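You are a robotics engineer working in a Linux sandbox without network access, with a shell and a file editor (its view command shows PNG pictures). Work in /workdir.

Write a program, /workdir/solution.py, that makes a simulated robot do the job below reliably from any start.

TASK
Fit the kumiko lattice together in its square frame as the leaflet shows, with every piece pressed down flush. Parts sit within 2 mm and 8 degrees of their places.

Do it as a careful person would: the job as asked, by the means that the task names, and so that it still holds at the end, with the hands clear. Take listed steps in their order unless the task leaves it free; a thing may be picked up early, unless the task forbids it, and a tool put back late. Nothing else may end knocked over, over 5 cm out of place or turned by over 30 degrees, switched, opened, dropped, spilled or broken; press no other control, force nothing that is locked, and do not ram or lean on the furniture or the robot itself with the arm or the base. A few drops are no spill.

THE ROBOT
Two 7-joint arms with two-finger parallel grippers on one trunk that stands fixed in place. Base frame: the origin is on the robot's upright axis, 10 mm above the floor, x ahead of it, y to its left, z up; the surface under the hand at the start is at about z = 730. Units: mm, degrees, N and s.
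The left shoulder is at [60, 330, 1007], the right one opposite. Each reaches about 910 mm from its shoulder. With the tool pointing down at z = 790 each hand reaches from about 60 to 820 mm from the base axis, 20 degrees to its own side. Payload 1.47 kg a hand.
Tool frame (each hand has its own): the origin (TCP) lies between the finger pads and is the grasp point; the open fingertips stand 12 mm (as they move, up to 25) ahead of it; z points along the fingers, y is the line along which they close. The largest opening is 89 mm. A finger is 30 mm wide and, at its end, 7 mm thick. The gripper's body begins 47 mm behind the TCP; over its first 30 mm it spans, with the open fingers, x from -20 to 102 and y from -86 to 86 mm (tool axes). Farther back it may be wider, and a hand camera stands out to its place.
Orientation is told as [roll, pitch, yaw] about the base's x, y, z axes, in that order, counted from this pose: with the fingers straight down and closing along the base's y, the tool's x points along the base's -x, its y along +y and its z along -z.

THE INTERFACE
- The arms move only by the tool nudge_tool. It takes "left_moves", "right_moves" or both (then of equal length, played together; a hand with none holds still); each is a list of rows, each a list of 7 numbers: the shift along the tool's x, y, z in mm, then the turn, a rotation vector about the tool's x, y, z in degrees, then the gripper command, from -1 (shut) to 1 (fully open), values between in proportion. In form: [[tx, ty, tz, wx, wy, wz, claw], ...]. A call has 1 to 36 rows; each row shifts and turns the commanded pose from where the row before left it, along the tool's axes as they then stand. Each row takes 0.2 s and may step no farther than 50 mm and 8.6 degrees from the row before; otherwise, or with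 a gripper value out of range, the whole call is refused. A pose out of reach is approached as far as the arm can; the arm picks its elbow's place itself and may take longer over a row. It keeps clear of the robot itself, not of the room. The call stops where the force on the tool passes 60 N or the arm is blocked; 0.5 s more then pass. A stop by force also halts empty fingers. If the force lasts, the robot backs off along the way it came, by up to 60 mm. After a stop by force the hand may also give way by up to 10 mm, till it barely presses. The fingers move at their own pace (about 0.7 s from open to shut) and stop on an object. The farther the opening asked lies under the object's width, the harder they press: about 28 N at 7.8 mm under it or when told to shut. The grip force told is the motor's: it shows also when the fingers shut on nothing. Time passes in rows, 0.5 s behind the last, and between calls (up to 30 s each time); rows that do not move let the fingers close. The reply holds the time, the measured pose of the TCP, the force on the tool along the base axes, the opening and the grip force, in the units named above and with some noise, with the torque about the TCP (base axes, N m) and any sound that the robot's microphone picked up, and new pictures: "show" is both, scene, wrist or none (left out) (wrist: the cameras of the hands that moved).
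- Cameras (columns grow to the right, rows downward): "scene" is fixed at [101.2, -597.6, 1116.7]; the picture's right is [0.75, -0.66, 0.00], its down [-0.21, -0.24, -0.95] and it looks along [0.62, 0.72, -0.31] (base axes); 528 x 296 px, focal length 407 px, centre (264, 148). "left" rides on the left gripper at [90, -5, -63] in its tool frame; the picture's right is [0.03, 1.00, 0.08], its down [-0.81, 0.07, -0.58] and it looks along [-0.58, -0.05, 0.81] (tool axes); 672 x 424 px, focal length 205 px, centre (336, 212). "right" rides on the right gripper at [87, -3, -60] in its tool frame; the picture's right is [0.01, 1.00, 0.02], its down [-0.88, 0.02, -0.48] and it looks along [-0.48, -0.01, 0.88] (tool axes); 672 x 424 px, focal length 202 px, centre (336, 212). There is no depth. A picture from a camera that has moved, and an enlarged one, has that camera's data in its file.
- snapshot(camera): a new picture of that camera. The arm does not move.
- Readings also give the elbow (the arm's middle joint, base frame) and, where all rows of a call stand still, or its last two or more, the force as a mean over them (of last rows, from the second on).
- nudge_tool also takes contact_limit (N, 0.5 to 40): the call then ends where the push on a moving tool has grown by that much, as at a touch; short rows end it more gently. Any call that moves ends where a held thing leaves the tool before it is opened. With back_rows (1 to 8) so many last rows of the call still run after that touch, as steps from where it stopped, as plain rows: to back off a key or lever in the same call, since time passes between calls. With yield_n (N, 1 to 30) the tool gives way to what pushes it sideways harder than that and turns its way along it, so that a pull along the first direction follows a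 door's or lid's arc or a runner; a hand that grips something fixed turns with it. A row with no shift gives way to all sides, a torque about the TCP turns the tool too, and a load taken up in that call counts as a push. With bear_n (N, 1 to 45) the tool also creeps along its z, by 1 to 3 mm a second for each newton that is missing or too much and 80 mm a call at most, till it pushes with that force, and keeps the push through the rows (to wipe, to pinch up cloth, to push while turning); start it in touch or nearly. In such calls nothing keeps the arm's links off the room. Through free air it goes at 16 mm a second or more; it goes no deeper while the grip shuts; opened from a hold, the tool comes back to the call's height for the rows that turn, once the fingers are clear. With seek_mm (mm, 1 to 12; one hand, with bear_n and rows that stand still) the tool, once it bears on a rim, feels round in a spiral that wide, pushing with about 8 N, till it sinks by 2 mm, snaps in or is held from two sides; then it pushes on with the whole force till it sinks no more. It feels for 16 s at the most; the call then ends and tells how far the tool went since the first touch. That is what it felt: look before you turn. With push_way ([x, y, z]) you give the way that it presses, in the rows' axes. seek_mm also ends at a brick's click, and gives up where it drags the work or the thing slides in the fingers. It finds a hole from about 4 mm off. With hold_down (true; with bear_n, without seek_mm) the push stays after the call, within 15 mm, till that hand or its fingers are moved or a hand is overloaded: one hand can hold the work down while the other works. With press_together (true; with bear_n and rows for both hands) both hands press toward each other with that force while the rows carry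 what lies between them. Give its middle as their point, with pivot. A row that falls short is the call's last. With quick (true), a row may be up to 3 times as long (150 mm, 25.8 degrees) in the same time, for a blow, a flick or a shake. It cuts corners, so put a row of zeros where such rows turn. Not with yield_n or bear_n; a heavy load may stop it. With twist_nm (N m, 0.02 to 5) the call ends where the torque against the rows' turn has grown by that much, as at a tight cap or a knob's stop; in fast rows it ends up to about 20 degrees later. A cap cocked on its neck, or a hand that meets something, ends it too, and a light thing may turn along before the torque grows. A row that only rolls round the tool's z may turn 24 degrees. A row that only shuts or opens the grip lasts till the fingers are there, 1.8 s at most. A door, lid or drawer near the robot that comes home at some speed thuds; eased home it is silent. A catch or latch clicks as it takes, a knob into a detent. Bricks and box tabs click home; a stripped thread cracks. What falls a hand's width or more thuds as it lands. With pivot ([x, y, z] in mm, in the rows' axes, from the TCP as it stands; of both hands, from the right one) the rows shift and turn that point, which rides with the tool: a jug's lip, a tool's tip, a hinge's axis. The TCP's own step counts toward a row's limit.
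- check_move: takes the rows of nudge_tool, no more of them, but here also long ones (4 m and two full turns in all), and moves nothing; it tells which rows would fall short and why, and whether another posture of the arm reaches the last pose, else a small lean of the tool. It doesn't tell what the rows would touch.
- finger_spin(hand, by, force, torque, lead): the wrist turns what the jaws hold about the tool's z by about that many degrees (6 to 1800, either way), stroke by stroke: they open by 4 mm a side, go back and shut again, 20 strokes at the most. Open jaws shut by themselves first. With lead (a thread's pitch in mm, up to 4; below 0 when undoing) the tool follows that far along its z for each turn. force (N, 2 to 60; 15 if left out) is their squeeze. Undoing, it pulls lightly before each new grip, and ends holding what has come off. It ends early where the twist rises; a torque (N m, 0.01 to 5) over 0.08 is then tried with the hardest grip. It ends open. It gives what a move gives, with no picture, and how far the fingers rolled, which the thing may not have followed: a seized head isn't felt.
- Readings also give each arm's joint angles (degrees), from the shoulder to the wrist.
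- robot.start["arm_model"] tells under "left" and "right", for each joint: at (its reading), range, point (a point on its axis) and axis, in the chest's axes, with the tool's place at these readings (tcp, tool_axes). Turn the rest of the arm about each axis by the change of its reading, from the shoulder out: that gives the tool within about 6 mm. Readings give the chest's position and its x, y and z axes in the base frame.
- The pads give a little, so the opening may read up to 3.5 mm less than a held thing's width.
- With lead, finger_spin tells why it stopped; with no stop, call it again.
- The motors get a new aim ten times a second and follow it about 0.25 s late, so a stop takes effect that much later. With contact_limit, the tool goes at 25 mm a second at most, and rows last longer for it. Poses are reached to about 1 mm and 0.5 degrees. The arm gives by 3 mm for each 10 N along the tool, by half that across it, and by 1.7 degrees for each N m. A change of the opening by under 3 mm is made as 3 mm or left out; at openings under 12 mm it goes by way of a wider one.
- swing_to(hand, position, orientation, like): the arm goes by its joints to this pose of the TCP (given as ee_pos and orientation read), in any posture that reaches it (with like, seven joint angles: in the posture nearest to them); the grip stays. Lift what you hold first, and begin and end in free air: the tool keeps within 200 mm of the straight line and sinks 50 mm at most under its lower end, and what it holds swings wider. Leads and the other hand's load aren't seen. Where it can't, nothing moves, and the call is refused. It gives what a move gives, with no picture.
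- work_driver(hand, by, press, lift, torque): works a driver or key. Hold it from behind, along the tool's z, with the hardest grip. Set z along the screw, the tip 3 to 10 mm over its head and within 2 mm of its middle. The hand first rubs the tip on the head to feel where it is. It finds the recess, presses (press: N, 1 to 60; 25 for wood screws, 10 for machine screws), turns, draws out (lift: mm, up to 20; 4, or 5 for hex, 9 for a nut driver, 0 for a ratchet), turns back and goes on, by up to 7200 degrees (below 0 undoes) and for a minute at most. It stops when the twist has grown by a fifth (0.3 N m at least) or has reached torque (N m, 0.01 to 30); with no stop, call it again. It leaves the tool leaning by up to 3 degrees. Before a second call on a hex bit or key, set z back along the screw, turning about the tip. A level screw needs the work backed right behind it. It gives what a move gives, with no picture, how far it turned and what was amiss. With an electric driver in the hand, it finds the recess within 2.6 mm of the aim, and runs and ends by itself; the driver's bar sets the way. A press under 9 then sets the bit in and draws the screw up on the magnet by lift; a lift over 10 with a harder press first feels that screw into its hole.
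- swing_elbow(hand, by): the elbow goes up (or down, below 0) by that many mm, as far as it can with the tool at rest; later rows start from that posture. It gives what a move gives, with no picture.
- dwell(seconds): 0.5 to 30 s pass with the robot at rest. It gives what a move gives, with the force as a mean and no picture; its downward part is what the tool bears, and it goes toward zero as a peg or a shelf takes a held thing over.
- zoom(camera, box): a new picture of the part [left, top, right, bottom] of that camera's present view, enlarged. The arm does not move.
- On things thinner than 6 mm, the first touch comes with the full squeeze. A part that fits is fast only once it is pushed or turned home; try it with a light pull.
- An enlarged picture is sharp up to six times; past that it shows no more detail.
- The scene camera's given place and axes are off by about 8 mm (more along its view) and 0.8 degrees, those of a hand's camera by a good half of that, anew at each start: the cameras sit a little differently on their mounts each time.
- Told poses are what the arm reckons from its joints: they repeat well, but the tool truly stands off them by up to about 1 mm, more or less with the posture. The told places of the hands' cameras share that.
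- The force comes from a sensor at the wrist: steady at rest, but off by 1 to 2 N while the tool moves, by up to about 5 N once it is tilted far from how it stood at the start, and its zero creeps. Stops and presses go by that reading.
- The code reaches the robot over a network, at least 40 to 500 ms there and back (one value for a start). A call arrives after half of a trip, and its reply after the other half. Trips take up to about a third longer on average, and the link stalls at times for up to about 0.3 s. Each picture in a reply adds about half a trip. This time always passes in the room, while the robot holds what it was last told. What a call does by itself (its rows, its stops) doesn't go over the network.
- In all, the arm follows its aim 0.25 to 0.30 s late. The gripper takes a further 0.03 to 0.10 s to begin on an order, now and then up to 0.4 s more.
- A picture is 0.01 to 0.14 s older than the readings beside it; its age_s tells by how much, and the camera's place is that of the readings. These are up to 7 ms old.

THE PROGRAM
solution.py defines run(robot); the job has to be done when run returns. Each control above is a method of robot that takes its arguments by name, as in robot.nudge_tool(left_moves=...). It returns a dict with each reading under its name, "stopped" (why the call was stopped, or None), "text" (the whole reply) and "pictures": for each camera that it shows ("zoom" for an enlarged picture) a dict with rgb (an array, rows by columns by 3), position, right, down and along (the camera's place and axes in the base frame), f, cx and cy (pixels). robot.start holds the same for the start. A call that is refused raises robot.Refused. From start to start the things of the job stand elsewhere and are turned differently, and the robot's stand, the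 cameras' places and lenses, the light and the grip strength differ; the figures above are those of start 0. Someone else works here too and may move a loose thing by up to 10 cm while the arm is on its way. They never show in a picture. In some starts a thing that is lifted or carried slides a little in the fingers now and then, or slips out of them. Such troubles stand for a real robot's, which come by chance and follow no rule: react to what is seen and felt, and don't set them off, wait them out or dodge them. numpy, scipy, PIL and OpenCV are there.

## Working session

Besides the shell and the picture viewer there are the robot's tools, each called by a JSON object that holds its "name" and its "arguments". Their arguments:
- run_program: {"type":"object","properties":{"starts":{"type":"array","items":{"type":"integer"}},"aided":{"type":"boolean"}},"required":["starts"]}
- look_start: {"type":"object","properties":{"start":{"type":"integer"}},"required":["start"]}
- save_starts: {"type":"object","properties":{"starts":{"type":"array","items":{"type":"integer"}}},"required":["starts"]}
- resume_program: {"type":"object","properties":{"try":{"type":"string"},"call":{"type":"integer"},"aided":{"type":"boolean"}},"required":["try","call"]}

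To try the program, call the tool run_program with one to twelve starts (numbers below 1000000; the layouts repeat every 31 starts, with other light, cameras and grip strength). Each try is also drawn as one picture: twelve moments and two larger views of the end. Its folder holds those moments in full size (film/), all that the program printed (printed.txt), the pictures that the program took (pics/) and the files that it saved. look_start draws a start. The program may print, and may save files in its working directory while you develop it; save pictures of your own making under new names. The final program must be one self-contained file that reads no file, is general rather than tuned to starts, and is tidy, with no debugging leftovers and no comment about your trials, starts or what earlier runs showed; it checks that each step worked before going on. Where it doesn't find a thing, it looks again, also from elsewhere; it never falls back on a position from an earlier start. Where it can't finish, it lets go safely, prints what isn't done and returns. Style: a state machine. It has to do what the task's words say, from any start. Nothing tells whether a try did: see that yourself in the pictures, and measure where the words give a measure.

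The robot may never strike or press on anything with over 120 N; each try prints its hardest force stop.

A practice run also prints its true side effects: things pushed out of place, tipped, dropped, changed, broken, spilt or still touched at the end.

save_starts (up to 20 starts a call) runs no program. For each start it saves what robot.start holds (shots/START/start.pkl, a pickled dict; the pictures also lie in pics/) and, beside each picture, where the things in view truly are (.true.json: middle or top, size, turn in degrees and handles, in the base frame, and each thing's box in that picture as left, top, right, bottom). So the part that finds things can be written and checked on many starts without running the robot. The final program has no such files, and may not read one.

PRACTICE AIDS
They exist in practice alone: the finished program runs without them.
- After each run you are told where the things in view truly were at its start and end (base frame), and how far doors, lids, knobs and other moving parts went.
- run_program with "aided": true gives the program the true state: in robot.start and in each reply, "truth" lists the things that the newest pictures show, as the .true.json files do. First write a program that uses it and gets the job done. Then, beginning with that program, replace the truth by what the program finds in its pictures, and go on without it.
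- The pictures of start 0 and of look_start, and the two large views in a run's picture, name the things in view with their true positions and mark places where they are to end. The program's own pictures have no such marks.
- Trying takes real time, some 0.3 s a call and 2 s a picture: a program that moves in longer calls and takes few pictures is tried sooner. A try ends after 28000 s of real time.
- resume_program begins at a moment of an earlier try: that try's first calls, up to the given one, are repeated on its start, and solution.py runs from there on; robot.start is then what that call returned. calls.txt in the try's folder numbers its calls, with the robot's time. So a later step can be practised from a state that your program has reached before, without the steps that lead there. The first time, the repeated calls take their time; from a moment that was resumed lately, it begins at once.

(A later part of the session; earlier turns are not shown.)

```bash
cd /workdir && cat src/e_plan.py
```

```text
# ---------------------------------------------------------------- planning

# `pose` is in the frame's axes.
Place = namedtuple("Place", "step name kind stance pose")
# `hand` is in the piece's axes; `middle` is where the pads bear on it.
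Grasp = namedtuple("Grasp", "cost hand middle width depth")
Pick = namedtuple("Pick", "cost hand opening spin")
# `then` names the state of the job that follows the grasp.
Plan = namedtuple("Plan", "cost piece arm grasp pick target then")
# The shut fingers come down at `hand` and slide the piece along by moving `way`.
Shove = namedtuple("Shove", "cost piece arm hand way")

# Where, on the table, both arms reach with ease.
HANDY = np.array([540.0, 0.0])
SHOVE_RUN_UP = 5.0
# A cross piece has pointed ends and topples easily.
SHOVE_COSTS = {"frame": 4.0, "bar": 3.0, "cross": 14.0}
# How far the frame may be slid from where it stood at first.
FRAME_LEEWAY = 30.0
SPINS = {"bar": (0, 180), "cross": (0, 180), "diamond": range(0, 360, 90), "ring": range(0, 360, 15)}


def leaflet_places(unit):
    """Every piece's place, in the leaflet's order."""
    cell = PITCH * unit
    corners = [("far left", 1, 1), ("far right", 1, -1), ("near left", -1, 1), ("near right", -1, -1)]
    sides = [("far", 1, 0), ("near", -1, 0), ("left", 0, 1), ("right", 0, -1)]
    places = [Place(2, f"{name} long bar", "bar", NOTCH_UP, shift(x * cell / 2) @ turn(z=90)) for name, x, _ in sides[:2]]
    places += [Place(3, f"{name} long bar", "bar", NOTCH_DOWN, shift(y=y * cell / 2)) for name, _, y in sides[2:]]
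    for step, layer, stance, angle in ((4, "lower", NOTCH_UP, 45), (5, "upper", NOTCH_DOWN, -45)):
        places += [Place(step, f"{name} {layer} cross piece", "cross", stance,
                         shift(x * cell, y * cell) @ turn(z=angle * x * y)) for name, x, y in corners]
    places += [Place(6, f"{name} diamond", "diamond", 0, shift(x * cell, y * cell)) for name, x, y in sides]
    return places + [Place(7, "ring", "ring", 0, Pose())]


def finger_points(opening):
    """Points on the outsides of the two fingers, in the hand's axes."""
    points = [(x, y, z) for x in np.linspace(-15.3, 15.3, 7) for y, z in ((0, 0), (7.3, 0), (14, 12), (14, 24), (25, 42))]
    points += [(x, y, z) for x in (-15.3, 15.3) for z in range(6, 37, 6) for y in (0, 7.3, 14) if z > 10 or y < 10]
    points = np.array(points) + (0, opening / 2, -fingertip(opening))
    return np.array([points, points * (1, -1, 1)])


@functools.cache
def grasps(kind, shape):
    """Ways to hold a piece from above, the firmest, deepest and most upright first."""
    length, top = shape.high[0], shape.high[2]
    offsets = [0, 5, 10, 15, -8]
    if kind in STRIPS:
        offsets += [side * share * length for side in (-1, 1) for share in (0.45, 0.6, 0.72, 0.85, 1.0)]
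    pad = np.array([(x, 0, z) for x in range(-14, 15, 2) for z in np.arange(0.5, 22)])
    depths, found = (5.5, 9, 2 * top - 5.5, 2 * top - 2.5) if top > 7 else (2 * top - 1.5,), []
    for twist, lean, offset, depth in itertools.product((45, 0) if kind == "diamond" else (0,),
                                                        (0, 8, 15, 22, 29, 36, 43, 50, -10), offsets, depths):
        width = np.ptp((turn(z=-twist) @ shape.vertices)[:, 1])
        height = top - depth + FINGER_WIDTH / 2 * abs(np.sin(np.radians(lean)))
        tips = turn(z=twist) @ shift(offset, 0, height) @ turn(y=-lean)
        patch = (tips @ pad)[shape.contains(tips @ (pad + (0, width / 2 - 0.3, 0)))]
        if len(patch) >= 20:
            middle = patch.mean(0)
            reserve = (patch[:, 2] < top - min(9.5, top)).sum()
            cost = 60 / len(patch) + 25 / (reserve + 5) + (2 * top - depth - 2.5) / 5 + abs(lean) / 40 + norm(middle[:2]) / length
            found.append(Grasp(cost, tips @ shift(z=fingertip(width)), middle, width, depth))
    return sorted(found, key=lambda grasp: grasp.cost)


def feeling_round(shape, radius):
    """Offsets that rub a piece round in a widening spiral, turning and rocking it a little."""
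    share = np.linspace(0, 1, 35)
    reach, angle = radius * np.interp(share, (0, 0.1, 0.85, 1), (0, 0.6, 1, 0)), 2 * np.pi * 4 * share
    swings = np.degrees(0.6 * reach / max(shape.high[0], 45))
    return [shift(r * np.cos(a), r * np.sin(a)) @ turn(0, swing * np.sin(0.4 * a), swing * np.sin(0.65 * a))
            for r, a, swing in zip(reach, angle, swings)]


def handed_stance(stance, giver, spin):
    """The stance of a strip once it has been passed from one hand to the other."""
    return int(abs(wrap(stance + giver.side * (90 if spin else -90))))


def cheapest(options):
    return min(filter(None, options), key=lambda option: option.cost, default=None)


class Planner:
    """Finds the safest way to get a piece to its place. A cost is a rough measure of risk."""

    def __init__(self, arms, mat, home, lattice, loose, failed):
        self.arms, self.mat, self.home, self.failed = arms, mat, home, failed
        self.lattice, self.loose, self.bodies = lattice, loose, lattice + loose

    def strain(self, arm, hand):
        """The cost of a hand pose; it is higher at spots where a hand has failed before."""
        if (hand @ BULK)[:, 2].min() < self.mat.pose.t[2] + 40:
            return np.inf
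        return arm.strain(hand) + 2 * sum(norm((pose.t - hand.t)[:2]) < 10 for pose in self.failed)

    def room(self, hand, opening, piece):
        """Each finger's clearance from everything but the piece. Height over a thing counts fourfold."""
        points = (hand @ finger_points(opening)).reshape(-1, 3)
        room = np.full(len(points), 20.0)
        for body in self.bodies:
            if body is not piece and norm((body.pose.t - hand.t)[:2]) < norm(body.shape.high) + 45 + opening / 2:
                room = np.minimum(room, np.maximum(body.distance(points), 4 * (points[:, 2] - body.top())))
        return room.reshape(2, -1).min(1)

    def pick(self, arm, piece, grasp, spin, least_room=2.0):
        """How the arm can best take the grasp on the piece that way round, if it can.

        For reach or room the hand may roll a little, as a strip rocks square between the pads.
        """
        best = None
        for roll in (0, 10, -10, 18, -18, 26, -26) if piece.kind in STRIPS and piece.stance != ON_SIDE else (0,):
            hand = piece.pose @ turn(z=spin) @ shift(*grasp.middle) @ turn(x=roll) @ shift(*-grasp.middle) @ grasp.hand
            if arm.slack(hand) < -150 or best and best.cost < abs(roll) / 6 + 1:
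                break
            strain, width = self.strain(arm, hand), grasp.width + grasp.depth * abs(np.sin(np.radians(roll)))
            if strain == np.inf or self.mat.height_of(hand @ finger_points(width + 5)).min() < 0.5:
                continue
            room = self.room(hand, width, piece)
            margins = np.minimum(room / 2, 4.5)
            if room.min() > least_room and margins.sum() > max(3.5, 12 - width):
                centred = hand @ shift(y=(margins[0] - margins[1]) / 2)
                best = cheapest([best, Pick(strain + abs(roll) / 6 + 8 / room.min(), centred, width + margins.sum(), spin)])
        return best

    def best_pick(self, arm, piece, grasp):
        return cheapest(self.pick(arm, piece, grasp, spin) for spin in SPINS[piece.kind])

    def release_height(self, piece, hand, width):
        """How far above that pose the hand must stop for its fingers to open; None if the piece would not be in."""
        for height in np.linspace(0, max(0, 2 * piece.shape.high[2] - 5.3), 5):
            if self.room(hand.shifted(UP * (height + 0.4)), release_opening(width), piece).min() > 1.5:
                return height
        return None

    def put(self, arm, piece, grasp, goal):
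        """The cost of the best way round to put the piece at the goal, and that pose of it."""
        options = [(self.strain(arm, goal @ turn(z=spin) @ grasp.hand), spin) for spin in SPINS[piece.kind]]
        for strain, spin in sorted(options)[:2]:
            target = goal @ turn(z=spin)
            height = self.release_height(piece, target @ grasp.hand, grasp.width) if strain < np.inf else None
            if height is not None:
                return strain + height / (4 if piece.kind == "bar" else 12), target
        return np.inf, None

    def direct(self, pieces, goal, limit=np.inf):
        """The best plan that takes one of these like pieces to the goal in one grasp, if any."""
        best = None
        for grasp, arm in itertools.product(grasps(pieces[0].kind, pieces[0].shape), self.arms):
            if grasp.cost + 0.5 > limit:
                break
            strain, target = self.put(arm, pieces[0], grasp, goal)
            for piece in pieces:
                pick = grasp.cost + strain + 0.4 < limit and self.best_pick(arm, piece, grasp)
                if pick and grasp.cost + strain + pick.cost < limit:
                    limit = grasp.cost + strain + pick.cost
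                    best = Plan(limit, piece, arm, grasp, pick, target, "carry")
        return best

    def free_spots(self, piece):
        """Copies of the piece at level, uncluttered places; first those on the mat and handy to both arms."""
        half, spots = self.mat.half, []
        outlines = [body.outline() for body in self.bodies if body is not piece]
        for x, y, yaw in itertools.product(np.arange(-half[0] - 70, 60, 25), range(-300, 301, 30), (90, 0)):
            ground = -MAT_THICKNESS if x < -half[0] else 0
            pose = self.mat.pose @ shift(x, y, ground + piece.shape.high[2]) @ turn(z=yaw)
            spots.append((norm(pose.t[:2] - HANDY) + 100 * (ground < 0), ground, Body(piece.kind, piece.shape, pose, piece.stance)))
        for _, ground, spot in sorted(spots, key=lambda entry: entry[0]):
            beyond = self.mat.beyond(spot.pose @ spot.shape.vertices)
            level = beyond.min() > 18 if ground else beyond.max() < -18
            untried = all(norm((pose.t - spot.pose.t)[:2]) > 60 for pose in self.failed)
            if level and untried and all(gap(spot.outline(), outline) > 30 for outline in outlines):
                if spot.stance != ON_SIDE or self.turning(spot, NOTCH_UP) and self.turning(spot, NOTCH_DOWN):
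                    yield spot

    def relay(self, pieces, goal, limit=np.inf):
        """A plan that sets one of the pieces down where it can be taken afresh for the goal."""
        for spot in itertools.islice(self.free_spots(pieces[0]), 0, 30, 10):
            second = self.direct([spot], goal)
            first = second and self.direct(pieces, spot.pose, limit - second.cost)
            if first:
                return first._replace(cost=first.cost + second.cost, then="relay")
        return None

    def resting_place(self, arm, piece, grasp):
        """A free pose at which the arm can set down the piece that it holds."""
        for spot in self.free_spots(piece):
            cost, target = self.put(arm, piece, grasp, spot.pose)
            if cost < 1:
                return target
        raise Trouble("there is no room to set a piece down")

    def clearing(self, piece):
        """A move that gets the piece to a free and handy spot, or nearer to that."""
        best = cheapest(self.direct([piece], spot.pose) for spot in itertools.islice(self.free_spots(piece), 0, 30, 10))
        return best._replace(then="relay") if best else self.freeing(piece)

    def turning(self, strip, stance):
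        """A plan that takes the strip by one end, so that handing it over rolls it toward that stance."""
        options = []
        for grasp, arm, spin in itertools.product(grasps(strip.kind, strip.shape), self.arms, SPINS[strip.kind]):
            nearer = abs(handed_stance(strip.stance, arm, spin) - stance) < abs(strip.stance - stance)
            pick = nearer and -60 < grasp.middle[0] < -20 and grasp.hand.tilt() < 1 and self.pick(arm, strip, grasp, spin)
            options.append(pick and Plan(grasp.cost + pick.cost, strip, arm, grasp, pick, None, "hand_over"))
        return cheapest(options)

    def taking(self, piece, limit, care=1.0):
        """The best plan, under the limit, just to take the piece. `care` is how much a firm grasp matters."""
        best = None
        for grasp, arm in itertools.product(grasps(piece.kind, piece.shape), self.arms):
            pick = care * grasp.cost + 0.5 < limit and self.best_pick(arm, piece, grasp)
            if pick and care * grasp.cost + pick.cost < limit:
                limit = care * grasp.cost + pick.cost
                best = Plan(limit, piece, arm, grasp, pick, None, None)
        return best

    def taking_after(self, body, way, piece, limit):
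        """The like, once the body has slid that way; None if it has no room for that."""
        group = self.lattice if body.kind == "frame" else [body]
        homes, outline = [member.pose for member in group], body.outline()
        swept = cv2.convexHull(np.r_[outline, outline + way[:2]].astype(np.float32))[:, 0]
        beyond = self.mat.beyond(body.pose @ body.shape.vertices + way)
        level = beyond.mean() < -12 if self.mat.beyond(body.pose.t) < 0 else beyond.min() > 3
        others = [other.outline() for other in self.bodies if other not in group]
        if not level or any(gap(swept, other) < min(4, gap(outline, other) - 1) for other in others):
            return None
        if body.kind == "frame" and norm(body.pose.t + way - self.home) > FRAME_LEEWAY:
            return None
        for member in group:
            member.pose = member.pose.shifted(way)
        plan = self.taking(piece, limit)
        for member, home in zip(group, homes):
            member.pose = home
        return plan

    def shove(self, body, lane, distance):
        """The best way to slide the body that far along the x of `lane`: a strip by its end, the frame from inside."""
        best, (length, _, top), way = None, body.shape.high, lane.R[:, 0] * (distance + SHOVE_RUN_UP)
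        face = length * FRAME_IN / FRAME_OUT if body.kind == "frame" else -length
        for twist, skew, lean in itertools.product((0, 90, 180, 270), (0, 6, -6), (0, 10, 20, 35)):
            attitude = turn(z=twist + skew) @ turn(y=-lean)
            points = (attitude @ finger_points(0)).reshape(-1, 3)
            z = 3 - top - points[:, 2].min()
            front = points[points[:, 2] + z < top + 2, 0].max()
            edge = points[(points[:, 2] + z < top - 3) & (points[:, 0] > front - 12), 1]
            overhangs = attitude.R[0, 2] > 0.4
            for cover, side, arm in itertools.product(() if overhangs or not len(edge) else (7, 5, 3), (-1, 1), self.arms):
                hand = lane @ shift(face - SHOVE_RUN_UP - front, side * (cover - (side * edge).max()), z) @ attitude
                cost = self.strain(arm, hand) + self.strain(arm, hand.shifted(way)) + (lean + abs(skew)) / 30 + (7 - cover) / 5
                if cost < (best.cost if best else np.inf):
                    room = min(self.room(hand.shifted(way * share), 0, body).min() for share in np.linspace(0, 1, 4))
                    best = cheapest([best, room > 1.8 and Shove(cost + 3 / room, body, arm, hand, way)])
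        return best and best._replace(cost=best.cost + SHOVE_COSTS[body.kind])

    def nudge(self, pinch, way):
        """The plan that moves a strip a little that way, for which a slight hold will do."""
        target = (pinch.piece.pose @ turn(z=pinch.pick.spin)).shifted(way)
        hand = target @ pinch.grasp.hand
        cost = 1 + pinch.cost / 2 + self.strain(pinch.arm, hand)
        if cost < np.inf and self.release_height(pinch.piece, hand, pinch.grasp.width) == 0:
            return pinch._replace(cost=cost, target=target, then="nudge")
        return None

    def freeing(self, piece):
        """The best small move, of the piece or of what is beside it, after which the piece is easier to take."""
        now = self.taking(piece, 7.0)
        options, limit = [], now.cost - 2 if now else 5.0
        for body in [self.lattice[0], *self.loose] if limit > 2 else []:
            if body.kind not in SHOVE_COSTS or body.pose.tilt() > 4 or gap(body.outline(), piece.outline()) > 20:
                continue
            pinch = body.kind in STRIPS and self.taking(body, 16.0, care=0.6)
            for spin, distance in itertools.product((0, 90, 180, 270), (14, 22, 35, 50, 70, 90)):
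                lane = shift(*body.pose.t) @ turn(z=body.pose.yaw() + spin)
                after = self.taking_after(body, lane.R[:, 0] * distance, piece, limit)
                if after:
                    move = cheapest([(body.kind == "frame" or spin in (0, 180)) and self.shove(body, lane, distance),
                                     pinch and distance <= 50 and self.nudge(pinch, lane.R[:, 0] * distance)])
                    options.append(move and move._replace(cost=move.cost + after.cost + distance / 100))
        return cheapest(options)

    def next_move(self, pieces, goal):
        """The safest Plan or Shove toward getting one of these like pieces to the goal, if any."""
        best = self.direct(pieces, goal)
        if not best or best.cost > 4:
            best = cheapest([best, self.relay(pieces, goal, best.cost if best else np.inf)])
        if not best or best.cost > 5.5:
            best = cheapest([best, *(self.freeing(piece) for piece in pieces)])
        return best
```

```bash
cd /workdir && sed -n 1,250p src/f_job.py
```

```text
# ----------------------------------------------------------------- the job

USUAL_TOP = 775.0
# Where the left hand looks for the frame, till it sees it.
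FIRST_LOOKS = [(580, 80, 1000), (520, -40, 1000), (560, 220, 1000)]
# Hand poses (offset from the frame's top, yaw, lean) from which the left camera is calibrated; the right mirrors them.
CALIBRATION_POSES = [((-75, 0, 55), 0, 25), ((-40, 60, 90), -85, 0), ((-80, 0, 100), 55, 10), ((-60, 20, 100), -25, 45)]
# Rounds of spots, from the frame's middle, that the left camera surveys; the right mirrors them.
SURVEY_ROUNDS = [[(-90, 110), (90, 110), (90, 320), (-90, 320)], [(0, 50), (0, 220), (0, 430), (-210, 360), (-210, 120)]]
# How far apart, along a strip, two hands hold it.
HAND_SPACING = 48.0
# A piece that is felt to stand less than this many mm proud is flush.
FLUSH = 1.5
SETBACKS_PER_PIECE = 6


class Job:
    """The state machine: each state is a method that returns the next state.

    unfold > calibrate > gauge > survey > choose > ... > review > finish, and from choose:
      approach > grasp > carry > line_up > let_in > release > press > inspect   seats a piece,
      approach > grasp > nudge or relay > set_down                              moves it for a better grasp,
      approach > grasp > hand_over                                              rights a strip that has toppled,
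      shove > survey                                                            frees one that is hemmed in.
    Trouble in any state leads to recover, and from there by set_down to a new survey.
    """

    def __init__(self, robot):
        self.robot = robot
        self.arms = [Arm(robot, "left"), Arm(robot, "right")]
        self.kit, self.frame, self.mat, self.loose = Kit(USUAL_UNIT), None, None, []
        self.sightings, self.home, self.surveyed = [], None, False
        self.todo, self.done = leaflet_places(USUAL_UNIT), []
        # The work in hand: which arm has which piece by which grasp, and the pose that it is to bring it to.
        self.arm, self.piece, self.hold, self.target = self.arms[0], None, None, None
        self.place = self.plan = None
        self.tries, self.failed, self.setbacks, self.reviews = Counter(), [], 0, 0

    def run(self):
        state = self.unfold
        while state:
            try:
                log('STATE', state.__name__, self.place and self.place.name)
                state = state()
            except (Trouble, self.robot.Refused) as trouble:
                log('TROUBLE', trouble)
                print(f"Setback in {state.__name__}: {trouble}")
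                self.setbacks += 1
                state = None if state == self.finish else self.finish if self.setbacks > SETBACKS_PER_PIECE else self.recover
        print(f"Not done: {', '.join(place.name for place in self.todo)}." if self.todo else "The lattice is complete.")

    # -- helpers

    def count(self, what, limit):
        self.tries[what] += 1
        if self.tries[what] > limit:
            raise Trouble(f"{what} did not succeed")

    def other(self, arm):
        return self.arms[1 - self.arms.index(arm)]

    def seated(self, place):
        return self.kit.body(place.kind, self.frame.pose @ place.pose, place.stance)

    def rail(self):
        """A point on top of the frame's near rail."""
        return self.frame.pose @ (self.kit.unit * np.array([-(FRAME_IN + FRAME_OUT) / 2, 0, HEIGHT / 2]))

    def lattice(self):
        return [self.frame, *map(self.seated, self.done)]

    def around(self, piece, reach=60.0):
        return [body for body in self.lattice() + self.loose
                if body is not piece and gap(body.outline(), piece.outline()) < reach]

    def planner(self):
        return Planner(self.arms, self.mat, self.home, self.lattice(), self.loose, self.failed)

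    def open_places(self):
        """The places that the leaflet's present step still has to fill."""
        return [place for place in self.todo if place.step == self.todo[0].step]

    def spare(self, piece):
        """Whether more loose pieces lie as this one does than there are places for."""
        like = [sum((thing.kind, thing.stance) == (piece.kind, piece.stance) for thing in things) for things in (self.loose, self.todo)]
        return like[0] > like[1]

    def goal(self, place, like):
        """A piece's pose in that place, the way round that is most like the given pose."""
        goals = [self.frame.pose @ place.pose @ turn(z=spin) for spin in SPINS[place.kind]]
        return min(goals, key=lambda goal: abs(wrap(goal.yaw() - like.yaw())))

    def height(self):
        """How far the piece in hand hangs above its target."""
        return (self.target.inv() @ self.arm.pose @ self.hold.hand.inv()).t[2]

    def bring(self, arm, target):
        """Bring a hand and its load to the target, over everything, with the other hand out of the way."""
        self.other(arm).park()
        if not arm.load_width:
            arm.tuck_elbow()
        top = max(body.top() for body in [self.frame, *self.loose]) if self.mat else USUAL_TOP
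        hang = max(-(arm.load @ pose.R[2]).min(initial=-29) for pose in (arm.pose, target))
        arm.travel(target, top + hang + 16, 30.0 if arm.load_width else 45.0)

    def look_at(self, piece):
        view = self.arm.look(piece.pose.t, 320 if piece.shape.high[0] < 60 else 205)
        return self.mat.balance(view, [self.frame])

    def adopt_calibration(self, top=None):
        """Take the kit's size, the frame's pose and the cameras' seats from the sightings; returns their misses."""
        unit, pose, (self.arms[0].mount, self.arms[1].mount), misses = calibrate(self.sightings, top)
        log('cal', unit * 206, pose.six(), misses)
        self.kit, self.todo = Kit(unit), leaflet_places(unit)
        self.frame, self.home = self.kit.body("frame", pose), pose.t
        return misses

    def fit_lattice(self, views, others, pose, spread=1.5, slop=0.15):
        """Fit the frame and the seated pieces, starting from that pose; returns whether they were seen."""
        before, level = self.frame.pose, self.mat.pose.t[2] + (FRAME_HEIGHT - HEIGHT / 2) * self.kit.unit
        self.frame.pose = shift(*pose.t[:2], level) @ turn(z=before.yaw() + wrap(pose.yaw() - before.yaw(), 90))
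        seen = fit(views, self.lattice(), others, (spread, spread, 1.5, 0.2, 0.2, spread / 2), slop=slop) > 0.42
        if not seen:
            self.frame.pose = before
        return seen

    def take(self, arm, piece, hold):
        """Shut the arm's fingers on the piece; returns whether it is now the piece in hand."""
        taken = arm.take(hold.width, hold.hand.inv() @ piece.shape.vertices)
        if taken:
            self.arm, self.piece, self.hold = arm, piece, hold
        return taken

    def let_go(self):
        self.arm.let_go()
        self.piece.pose = self.target @ turn(z=-self.plan.pick.spin)
        self.arm.rise(self.hold.depth + 4)

    # -- states: getting to know the scene

    def unfold(self):
        for arm in self.arms:
            arm.unwind()
            arm.straighten()
        return self.calibrate

    def calibrate(self):
        """Measure the empty frame from many sides, and with it how the cameras sit on the hands."""
        self.sightings = []

        def sight(arm, pose):
            self.bring(arm, arm.drawn_in(pose.shifted(UP * 6 * self.setbacks), 20))
            view = arm.look()
            frame = self.kit.body("frame", spot_frame(view, self.kit.unit, USUAL_TOP + np.arange(-40, 41, 10)))
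            fit([view], [frame], [], (4, 4, 6, 0.7, 0.7, 2))
            if fit([view], [frame], [], (3, 3, 4, 0.7, 0.7, 1.5)) < 0.42:
                return None
            seen = view.pose.inv() @ frame.pose
            self.sightings.append((self.arms.index(arm), view.told, Pose(seen.R, seen.t / self.kit.unit)))
            return frame.pose

        rough = next(filter(None, (sight(self.arms[0], hand_pose(spot, 0, 25)) for spot in FIRST_LOOKS)), None)
        if not rough:
            raise Trouble("the frame is not to be seen")
        for arm, (offset, yaw, lean) in itertools.product(self.arms, CALIBRATION_POSES):
            sight(arm, hand_pose(np.r_[rough.t[:2], USUAL_TOP] + np.multiply(offset, (1, arm.side, 1)), yaw * arm.side, lean))
        while min(sum(sighting[0] == hand for sighting in self.sightings) for hand in (0, 1)) >= 3:
            misses = self.adopt_calibration()
            if misses.max() < 1.8:
                return self.gauge
            del self.sightings[misses.argmax()]
        raise Trouble("the pictures of the frame disagree")

    def gauge(self):
        """Feel how high the frame's top is, which the pictures tell least well."""
        self.arm = max(self.arms, key=lambda arm: arm.slack(shift(*self.rail())))
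        self.bring(self.arm, hand_pose(self.rail() + UP * 60))
        proud = self.arm.press(self.rail(), force=5.0)
        if abs(proud) > 6:
            raise Trouble("the frame is not felt where it was seen")
        self.adopt_calibration(self.rail()[2] + proud)
        return self.survey

    def survey(self):
        """Find the mat, the frame and the loose pieces; look from more sides if any are missing."""
        views, centre = [], self.frame.pose.t
        self.arm.park()
        for spots in SURVEY_ROUNDS:
            for arm, (x, y) in itertools.product(reversed(self.arms), spots):
                spot = centre + (x - 8 * self.setbacks, y * arm.side, 0)
                arm.asked_opening = FULL_OPENING
                self.bring(arm, arm.drawn_in(hand_pose(spot + (-60, 0, 220), 0, 20), 20))
                views.append(arm.look(spot - UP * 10, 340))
            if not self.mat:
                self.mat = find_mat(views, self.frame, centre[2] - (FRAME_HEIGHT - HEIGHT / 2) * self.kit.unit)
                for arm in self.arms:
                    arm.obstacles = [self.mat.leaflet]
            near = sorted(views, key=lambda view: norm(view.pose.t - centre))[:4]
            guesses = itertools.chain([self.frame.pose], (spot_frame(view, self.kit.unit, centre[2:]) for view in near))
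            if not any(self.fit_lattice(near, [], guess, 3.0, 0.8) for guess in guesses):
                raise Trouble("the frame is not to be seen")
            known = self.lattice()
            for view in views:
                self.mat.balance(view, known)
            rated = find_pieces(views, self.kit, self.mat, known, map(self.seated, self.open_places()))
            self.loose = best_pieces(rated, known, SURE)
            log('found', len(self.loose), [(p.kind[0], p.stance, round(float(p.info), 2)) for p in self.loose[-3:]], [(p.kind[0], p.stance, round(float(p.info), 2)) for p in REJ[:2]]); REJ.clear()
            if not missing(known + self.loose):
                break
        rated += find_strays(views, self.kit, self.mat, known + self.loose)
        self.loose, self.surveyed = best_pieces(rated, known, SEEN), True
        return self.choose

    def choose(self):
        """Decide what to do next."""
        if not self.todo:
            return self.review
        self.count("getting hold of a piece", 10)
        planner, places = self.planner(), self.open_places()
        if self.arm.load_width:
            self.target = planner.resting_place(self.arm, self.piece, self.hold)
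            return self.relay
        if not self.surveyed:
            return self.survey
        kind, stance = places[0].kind, places[0].stance
        pieces = [piece for piece in self.loose if piece.kind == kind and (piece.stance == stance or self.spare(piece))]
        if self.setbacks < SETBACKS_PER_PIECE / 2:
            pieces = [piece for piece in self.loose if gap(piece.outline(), self.frame.outline()) < -4] or pieces
        ready = [piece for piece in pieces if (piece.kind, piece.stance) == (kind, stance)]
        if not pieces:
            raise Trouble(f"no piece for the {places[0].name} is to be seen")
        for place, piece in itertools.product(places, ready):
            if (abs((self.goal(place, piece.pose).inv() @ piece.pose).six()) < (3, 3, 4, 8, 8, 8)).all():
                self.loose.remove(piece)
                self.place, self.arm = place, max(self.arms, key=lambda arm: arm.slack(piece.pose))
                return self.press
        for place in places if ready else []:
            self.place, self.plan = place, planner.next_move(ready, self.frame.pose @ place.pose)
            if self.plan:
                return self.begin
        for piece in sorted((piece for piece in pieces if piece not in ready), key=lambda piece: piece.stance != ON_SIDE):
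            self.plan = piece.kind == kind and planner.turning(piece, stance) or planner.clearing(piece)
            if self.plan:
                return self.begin
        raise Trouble(f"there is no way to take a piece for the {places[0].name}")

    def begin(self):
        """Start on the plan that was chosen."""
```

```bash
cd /workdir && sed -n 250,480p src/f_job.py; cat dev/tail.py dev/inject.py
```

```text
        """Start on the plan that was chosen."""
        return self.shove if isinstance(self.plan, Shove) else self.approach

    # -- states: getting hold of a piece

    def shove(self):
        """Slide a strip or the frame along with the shut fingertips."""
        _, body, self.arm, hand, way = self.plan
        log('plan', desc(self.plan))
        self.failed.append(hand)
        self.arm.asked_opening = 0.0
        self.bring(self.arm, hand.shifted(UP * 40))
        if self.arm.touch(hand.shifted(UP * 30), step=4.0) or self.arm.touch(hand, 3.0) and self.arm.pose.t[2] > hand.t[2] + 3:
            raise Trouble("the fingers landed on something")
        self.arm.touch(hand.shifted(way), 20.0 if body is self.frame else 6.0, 3.0)
        body.pose = body.pose.shifted(direction(way) * ((self.arm.pose.t - hand.t) @ direction(way) - SHOVE_RUN_UP))
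        self.arm.move(self.arm.pose.shifted(-2 * direction(way)))
        self.arm.rise(30)
        return self.survey

    def approach(self):
        """Hover over the piece and see exactly how it and its neighbours lie."""
        self.count("grasping", 8)
        _, piece, self.arm, grasp, planned, self.target, _ = self.plan
        log('plan', desc(self.plan))
        self.arm.asked_opening = planned.opening
        self.bring(self.arm, planned.hand.shifted(piece.pose.R[:, 2] * (grasp.depth + 18)))
        view = self.look_at(piece)
        for neighbour in self.around(piece, 22):
            if neighbour in self.loose:
                refit([view], neighbour, self.around(neighbour))
        rating = refit([view], piece, self.around(piece))
        log('RES seen %.2f' % rating)
        if rating < SEEN:
            raise Trouble("the piece is not where it was")
        pick = self.planner().pick(self.arm, piece, grasp, planned.spin, least_room=1.5)
        if not pick or pick.cost > planned.cost + 2.5 or norm((planned.hand.inv() @ pick.hand).six()) > 20:
            return self.choose
        self.plan = self.plan._replace(pick=pick)
        return self.grasp

    def grasp(self):
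        """Feel down beside the piece and shut the fingers on it."""
        _, piece, arm, grasp, pick, _, then = self.plan
        arm.asked_opening = pick.opening
        up = piece.pose.R[:, 2]
        arm.move(pick.hand.shifted(up * (grasp.depth + 14)))
        if not arm.touch(pick.hand.shifted(up * (grasp.depth + 3)), 3.0, 4.0):
            arm.touch(pick.hand, 3.0)
        short = grasp.hand.inv() @ grasp.middle - arm.pose.inv() @ piece.pose @ turn(z=pick.spin) @ grasp.middle
        hold = grasp._replace(hand=grasp.hand @ shift(short[0], 0, short[2]))
        blocked = arm.pose.t[2] - pick.hand.t[2] > max(2, grasp.depth / 4)
        if blocked or not self.take(arm, piece, hold):
            log('NOTE grasp missed', blocked)
            self.failed.append(pick.hand)
            arm.rise(grasp.depth + 4)
            return self.choose
        self.loose.remove(piece)
        arm.move(arm.pose.shifted(UP * 8), step=4.0)
        askew = then == "carry" and piece.kind in STRIPS and arm.opening > grasp.width + 0.9
        return self.choose if askew and self.tries["grasping"] < 3 else getattr(self, then)

    def nudge(self):
        """Draw the piece in hand a little aside, just over the mat."""
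        self.arm.move((self.target @ self.hold.hand).shifted(UP * 8), step=4.0)
        return self.set_down

    def relay(self):
        """Carry the piece in hand to a free spot."""
        hand = self.target @ self.hold.hand
        self.bring(self.arm, hand.shifted(UP * 26))
        self.arm.touch(hand.shifted(UP * 12), step=4.0)
        return self.set_down

    def set_down(self):
        if not self.arm.touch((self.target @ self.hold.hand).shifted(-UP * 12)) or self.height() > 11:
            raise Trouble("the piece did not come to rest")
        self.let_go()
        self.loose.append(self.piece)
        return self.choose

    def hand_over(self):
        """Roll a strip by a quarter turn, by passing it between hands that stand at right angles."""
        giver, taker, meeting = self.arm, self.other(self.arm), shift(HANDY[0] - self.hold.middle[0], 0, self.frame.top() + 55)
        self.bring(giver, meeting @ turn(x=-45 * giver.side) @ self.hold.hand)
        stance = handed_stance(self.piece.stance, giver, self.plan.pick.spin)
        strip = self.kit.body(self.piece.kind, giver.pose @ self.hold.hand.inv() @ turn(x=90 * giver.side), stance)
        _, width, height = 2 * strip.shape.high
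        middle = np.array([self.hold.middle[0] + HAND_SPACING, 0, 0])
        hold = Grasp(0, shift(middle[0], 0, 2 - height / 2 + fingertip(width)), middle, width, height - 2)
        taker.asked_opening = width + 16
        taker.travel(strip.pose @ hold.hand @ shift(z=90))
        taker.move(strip.pose @ hold.hand @ shift(z=30))
        if taker.touch(strip.pose @ hold.hand, 4.0, 3.0) or not self.take(taker, strip, hold):
            taker.move(taker.pose @ shift(z=90))
            raise Trouble("the other hand missed the strip")
        giver.let_go()
        giver.move(giver.pose @ shift(z=20), giver.pose @ shift(z=90), step=20.0)
        self.surveyed = False
        return self.choose

    # -- states: seating a piece

    def carry(self):
        hand, rim = self.target @ self.hold.hand, HEIGHT * self.kit.unit
        self.bring(self.arm, hand.shifted(UP * (rim + 16)))
        self.arm.touch(hand.shifted(UP * (rim + 5)), step=4.0)
        return self.line_up

    def line_up(self):
        """See the lattice, and how the piece sits in the hand, in the same pictures."""
        self.count("letting the piece in", 3)
        arm, piece = self.arm, self.piece
        piece.pose = arm.pose @ self.hold.hand.inv()
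        views = [arm.look(), arm.look(piece.pose.t + arm.pose.R[:, 0] * (45 if piece.kind == "bar" else 8), 420)]
        if not self.fit_lattice(views, [piece], self.frame.pose):
            raise Trouble("the frame is not where it was")
        slid, pads = self.kit.body(piece.kind, piece.pose.shifted(-3 * UP), piece.stance), arm.pose @ shift(z=-18)
        firm = fit(views, [piece], self.lattice(), (1.5, 0.5, 1, 0.5, 0.8, 0.4), axes=pads)
        if fit(views, [slid], self.lattice(), (5, 0.5, 4.5, 0.5, 3, 0.4), axes=pads) > firm + 0.05:
            piece.pose = slid.pose
        self.hold, self.target = self.hold._replace(hand=piece.pose.inv() @ arm.pose), self.goal(self.place, piece.pose)
        log('held vs plan', (self.plan.grasp.hand @ self.hold.hand.inv()).six(), 'off', (self.target.inv() @ piece.pose).six())
        return self.let_in

    def let_in(self):
        """Lower the piece by touch; where it lands on an edge, feel round for the way in."""
        arm, rim = self.arm, HEIGHT * self.kit.unit

        def hand(height, offset=Pose()):
            return self.target @ shift(z=height) @ offset @ self.hold.hand

        low = self.planner().release_height(self.piece, hand(0), self.hold.width)
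        low = min(self.hold.depth, rim if low is None else low)
        enough = min(low + 3, rim - 3.2)
        if self.height() > rim + 3:
            arm.move(hand(rim + 2), step=1.5)
        arm.touch(hand(low), step=1.5)
        log('RES sank to', (self.target.inv() @ arm.pose @ self.hold.hand.inv()).six(), low, enough)
        for radius in (1.6, 2.0, 2.5):
            if self.height() > enough:
                arm.bear([hand(self.height(), offset) for offset in feeling_round(self.piece.shape, radius)], 2.5)
                log('RES wiggle', radius, (self.target.inv() @ arm.pose @ self.hold.hand.inv()).six())
        return self.line_up if self.height() > enough else self.release

    def release(self):
        """Let go. A lower bar is first centred in its slots, since its notches guide the upper ones."""
        if (self.piece.kind, self.piece.stance) == ("bar", NOTCH_UP):
            for _ in range(2):
                self.arm.bear([self.target @ shift(z=self.height()) @ self.hold.hand] * 3, 3.0)
        self.let_go()
        return self.press

    def press(self):
        """Press the piece down and feel that it is flush; in doubt, compare it with the frame's rail."""
        piece = self.seated(self.place)
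        opening = 0.0 if piece.kind in STRIPS else 2 * (RING_IN - 1.5) * self.kit.unit
        at_both_ends = piece.kind == "bar" or (piece.kind, piece.stance) == ("cross", NOTCH_UP)
        for share in (-0.55, 0.55) if at_both_ends else (0,):
            point = piece.pose @ (piece.shape.high * (share, 0, 1))
            arm = self.arm = self.arm if self.arm.pressing_pose(point, opening) else self.other(self.arm)
            self.other(arm).park()
            proud = arm.press(point, opening)
            if FLUSH < proud < 5:
                proud = arm.press(point, opening, 20.0) - arm.press(self.rail())
            if proud > FLUSH:
                piece.pose = piece.pose.shifted(UP * max(proud, 5))
                self.loose.append(piece)
                return self.choose
        return self.inspect

    def inspect(self):
        """See that the piece sits in its place."""
        arm, piece = self.arm, self.seated(self.place)
        arm.asked_opening = FULL_OPENING
        arm.travel(arm.drawn_in(hand_pose(piece.pose.t + UP * 60, arm.pose.yaw(), 15) @ shift(-35)), arm.pose.t[2])
        view = self.look_at(piece)
        self.fit_lattice([view], [piece], self.frame.pose)
        piece, swing = self.seated(self.place), np.degrees(1.5 / piece.shape.high[0])
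        rating = fit_piece([view], piece, self.lattice(), (0.5, 0.5, 2, 1, swing, swing / 2), 0.15)
        log('RES inspect', (self.seated(self.place).pose.inv() @ piece.pose).six(), '%.2f' % rating)
        if rating < SEEN or norm(piece.pose.t - self.seated(self.place).pose.t) > 4:
            raise Trouble(f"the {self.place.name} is not in its place")
        self.todo.remove(self.place)
        self.done.append(self.place)
        self.tries, self.failed, self.setbacks = Counter(), [], 0
        return self.choose

    # -- states: setbacks and the end

    def recover(self):
        """Draw the hands out of the work and bring the arms back into their usual posture."""
        self.tries, self.surveyed = Counter(), False
        self.failed.append(self.arm.pose)
        for arm in (self.arm, self.other(self.arm)):
            if arm.pose.t[2] < USUAL_TOP + 150 and arm.touch(arm.pose.shifted(UP * 30), 8.0, 3.0) and arm.load_width:
                arm.let_go()
            with contextlib.suppress(Trouble):
                arm.park()
            arm.straighten()
        return self.choose if self.mat else self.calibrate

    def review(self):
        """See that every piece is still in its place."""
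        self.reviews += 1
        self.bring(self.arm, self.arm.drawn_in(hand_pose(self.frame.pose.t + (-60, 0, 150), 0, 20), 20))
        view = self.look_at(self.frame)
        self.fit_lattice([view], [], self.frame.pose)
        shares = [colour_share([view], piece, [self.frame]) for piece in map(self.seated, self.done)]
        log('NOTE review', np.sort(shares)[:4])
        self.todo = sorted((place for place, share in zip(self.done, shares) if share < 0.25), key=lambda place: place.step)
        self.done = [place for place in self.done if place not in self.todo]
        return self.survey if self.todo and self.reviews < 3 else self.finish

    def finish(self):
        """Lay down anything that is still held, and take the hands away."""
        for arm in (self.arm, self.other(self.arm)):
            if arm.load_width:
                arm.touch(arm.pose.shifted(UP * (self.mat.pose.t[2] - arm.pose.t[2])), step=4.0)
                arm.let_go()
                arm.rise(20)
            arm.park()


def run(robot):
    Job(robot).run()


# ======================= development hooks (not in the final program)
import pickle as _pk, time as _tm, zlib as _zl
np.set_printoptions(precision=2, suppress=True, linewidth=200)
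_LOG = open('log.txt', 'w'); _N = [0]; _T0=_tm.time()
def log(*a): print('[%d]' % _N[0], *a, file=_LOG, flush=True)
class _Spy:
    def __init__(s, r): s._r = r; s.start = r.start; s.Refused = r.Refused
    def __getattr__(s, n):
        def f(**k):
            _N[0] += 1
            r = getattr(s._r, n)(**k)
            h = k.get('hand') or ('left' if 'left_moves' in k else 'right')
            if h + '_ee_pos' in r:
                o = {a: b for a, b in k.items() if 'moves' not in a and n == 'nudge_tool'}
                st = (r['stopped'] or '').replace('the commanded pose', '|')
                log('  .', h[0], n[:5], len(k.get(h + '_moves', [])), o or '', 't', r['clock'], r[h + '_ee_pos'], r[h + '_orientation'], 'F', r[h + '_force'], 'M', r[h + '_moment'], 'op', r[h + '_opening'], 'g', r[h + '_gripper_force'], 'q', np.round(r[h + '_joint angles']).astype(int).tolist(), 'ey%d' % r[h + '_elbow'][1], st.split('|')[0].replace('the force on the tool changed by as much as was asked','TOUCH').replace('stopped in row','S'), r.get('sound', ''))
            elif 'pictures' in r: s.last = list(r['pictures'].values())[0]
            return r
        return f
_look = Arm.look; _VF = open('views.pkl', 'wb')
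def _look2(self, *a, **k):
    v = _look(self, *a, **k); v.n = _N[0]
    pic = {k: x for k, x in self.robot.last.items() if k != 'rgb'}
    _pk.dump(dict(n=_N[0], hand=self.name, pic=pic, mount=self.mount.six(), pose=self.pose.six(), open=self.opening, zoom=bool(a or k)), _VF); _VF.flush()
    return v
Arm.look = _look2
_fit = fit; _FF = open('fits.pkl', 'wb')
def _bd(b): return (b.kind, b.stance, b.pose.six())
def fit(views, group, others, spread, *a, **k):
    import sys
    fr = sys._getframe(1)
    while fr.f_code.co_name in ('<listcomp>', 'fit_piece'): fr = fr.f_back
    who = fr.f_code.co_name; g0 = [_bd(b) for b in group]; p0 = group[0].pose
    m = _fit(views, group, others, spread, *a, **k)
    if who not in ('confirm','<genexpr>'):
        _pk.dump(dict(n=_N[0], who=who, views=[v.n for v in views], before=g0, after=[_bd(b) for b in group], others=[_bd(b) for b in others], spread=spread, axes=k.get('axes') and k['axes'].six(), unit=max(group[0].shape.high[0] / np.concatenate([p[0] for p in PRISMS[group[0].kind]])[:, 0].max(), 0)), _FF); _FF.flush()
        log('    fit', who, group[0].kind, len(group), 'moved', (p0.inv() @ group[0].pose).six(), 'sup %.2f' % m)
    return m
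def desc(p):
    if isinstance(p,Shove): return 'SHOVE %s%d %s w%s t%d c%.1f op at %s'%(p.piece.kind[0],p.piece.stance,p.arm.name[0].upper(),p.way[:2].round(),p.hand.tilt(),p.cost,p.piece.pose.six().round(1))
    g=p.grasp;ro=((p.piece.pose@turn(z=p.pick.spin)@g.hand).inv()@p.pick.hand).six()[3:]
    return '%s l%d d%d m%d%s c%.1f op %.1f at %s'%(p.arm.name[0].upper(),round(g.hand.tilt()),g.depth,g.middle[0],' r%d'%norm(ro) if norm(ro)>1 else '',p.cost,p.pick.opening,p.piece.pose.six().round(1))
_isat = Arm.is_at
def _isat2(self, pose):
    m = (pose.inv() @ self.pose).six()
    if norm(m[:3]) > 5 or norm(m[3:]) > 2: log('NOTE miss', m.round(1))
    return _isat(self, pose)
Arm.is_at = _isat2
_run = run
def run(robot):
    try: _run(_Spy(robot))
    finally: log('END real %.0f' % (_tm.time() - _T0))


# ======================= development: drop pieces on purpose to exercise the recovery
_carry = Job.carry; _DROP = dict(seen=set(), rng=None, now=False); _PDROP = 0.45
def carry(self):
    if _DROP['rng'] is None: _DROP['rng'] = np.random.default_rng(int(abs(sum(self.robot.start['left_ee_pos'])) * 10))
    k = len(self.done)
    _DROP['now'] = k not in _DROP['seen'] and _DROP['rng'].random() < _PDROP
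    _DROP['seen'].add(k); _DROP['w'] = self.arm.load_width
    return _carry(self)
Job.carry = carry
_ga = _Spy.__getattr__
def _ga2(s, n):
    f = _ga(s, n)
    def g(**k):
        key = [a for a in k if 'moves' in a]
        if n == 'nudge_tool' and _DROP['now'] and k[key[0]][0][6] == -1:
            _DROP['now'] = False; rows = k[key[0]]; i = int(_DROP['rng'].integers(3, max(4, len(rows) - 4)))
            rows = [list(r) for r in rows[:i + 2]]
            for r in rows[i:]: r[6] = 2 * (_DROP['w'] + 10) / 88.8 - 1
            f(**{key[0]: rows}); log('NOTE inject')
            return f(**{key[0]: [[0, 0, 0, 0, 0, 0, -1]]})
        return f(**k)
    return g
_Spy.__getattr__ = _ga2
```

```bash
cd /workdir; ls . dev tools; cat dev/z7.py dev/y1.py; cat tools/ed.py
```

```text
.:
__pycache__
build.sh
dev
pics
runs
shots
solution.py
src
start0
tools
view

dev:
base0.py
base1.py
cal.pkl
cal2.pkl
collect1.py
colours.npy
elb.py
fit0.py
inject.py
lay.py
lib.py
t1.py
t2.py
t3.py
t4.py
t5.py
tail.py
tv.py
u1.py
u2.py
u3.py
u4.py
u5.py
u6.py
u7.py
u8.py
v.py
w1.py
w2.py
x1.pkl
y1.py
y2.py
y3.py
y4.py
z1.py
z2.py
z3.py
z4.py
z5.py
z6.py
z7.py

tools:
ed.py
ev.py
lg.sh
mont.py
rec.py
sm.py
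sum.py
# z7.py RUN n nd x y : candidates near (x,y) in the survey that ended at call n
from y1 import *
run,n,nd,x,y=sys.argv[1],*map(int,sys.argv[2:6]);k=int(sys.argv[6])
d='/workdir/runs/'+run;kit,fr,mat,_=survey_of(d);R=runviews(d);print(mat.pose.six(),mat.half)
V=[mkview(r) for r in [r for r in R if r['n']<=n][-k:]]
known=[fr]+[kit.body(p.kind,fr.pose@p.pose,p.stance) for p in leaflet_places(kit.unit)[:nd]]
for v in V: mat.balance(v,known)
C=sorted([c for c in find_pieces(V,kit,mat,known,[]) if norm(c[1].pose.t[:2]-(x,y))<40],key=lambda c:-c[0])
for r,b in C: print('%.2f'%r,b.kind,b.stance,b.pose.six())
b=C[0][1];W=sorted([v for v in V if v.sees(b.pose@b.shape.top_edges[:,0],known).mean()>.5],key=lambda v:-direction(v.pose.t-b.pose.t)[2])[:4];L=b.shape.high[0]
print([(round(end_contrast(W,b,known,s),2),round(cut_strength(W,b,known,[s*L]),2)) for s in (-1,1)],colour_share(W,b,known))
M=Body('mat',Shape([(rectangle(-mat.half[0],mat.half[0],-mat.half[1],mat.half[1]),-9,0)]),mat.pose)
mont([draw(v,[b,M],1,known) for v in W[:2]],cols=2)
# survey dataset from the 014 runs: all rated candidates with features
from lay import *
import re
def nums(t): return [float(x) for x in re.findall(r'-?\d+\.?\d*(?:e[-+]?\d+)?',t)]
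def survey_of(d,k=0):
    L=open(d+'/log.txt').read().split('\n');c=nums([l for l in L if '] cal ' in l][-1].split('cal')[1]);kit=Kit(c[0]/206);fr=kit.body('frame',Pose.of(np.array(c[1:7])))
    ns=[int(l[1:].split(']')[0]) for l in L if '] found' in l];R=runviews(d)
    V0=[mkview(r) for r in [r for r in R if r['n']<=ns[0]][-8:]];mat=find_mat(V0,fr,fr.pose.t[2]-18*kit.unit)
    V=[mkview(r) for r in [r for r in R if r['n']<=ns[k]][-8:]] if k else V0
    return kit,fr,mat,[mat.balance(v,[fr]) for v in V]
if __name__=='__main__':
  for s in map(int,sys.argv[1:]):
    d=f'/workdir/runs/014_start{s}';kit,fr,mat,V=survey_of(d);REJ.clear();t=time.time();P=find_pieces(V,kit,mat,[fr])
    pickle.dump((kit.unit,fr.pose.six(),mat.pose.six(),mat.half,[[(b.kind,b.stance,b.pose.six(),b.info) for b in X] for X in (P,REJ)]),open(d+'/sv.pkl','wb'))
    print(s,'%.0fs'%(time.time()-t),[(b.kind[0],b.stance,round(float(b.info),2),(mat.pose.inv()@b.pose.t).round().astype(int).tolist()[:2],int(mat.beyond(b.pose.t)),int(b.pose.yaw()-mat.pose.yaw())) for b in REJ[:3]])
def edit(p,*pairs):
    p='/workdir/'+p;s=open(p).read()
    for a,b in pairs:
        if isinstance(a,tuple):
            i=s.index(a[0]);j=s.index(a[1],i);s=s[:i]+b+s[j:]
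        else:
            assert s.count(a)==1,(p,a,s.count(a));s=s.replace(a,b)
    open(p,'w').write(s)
```

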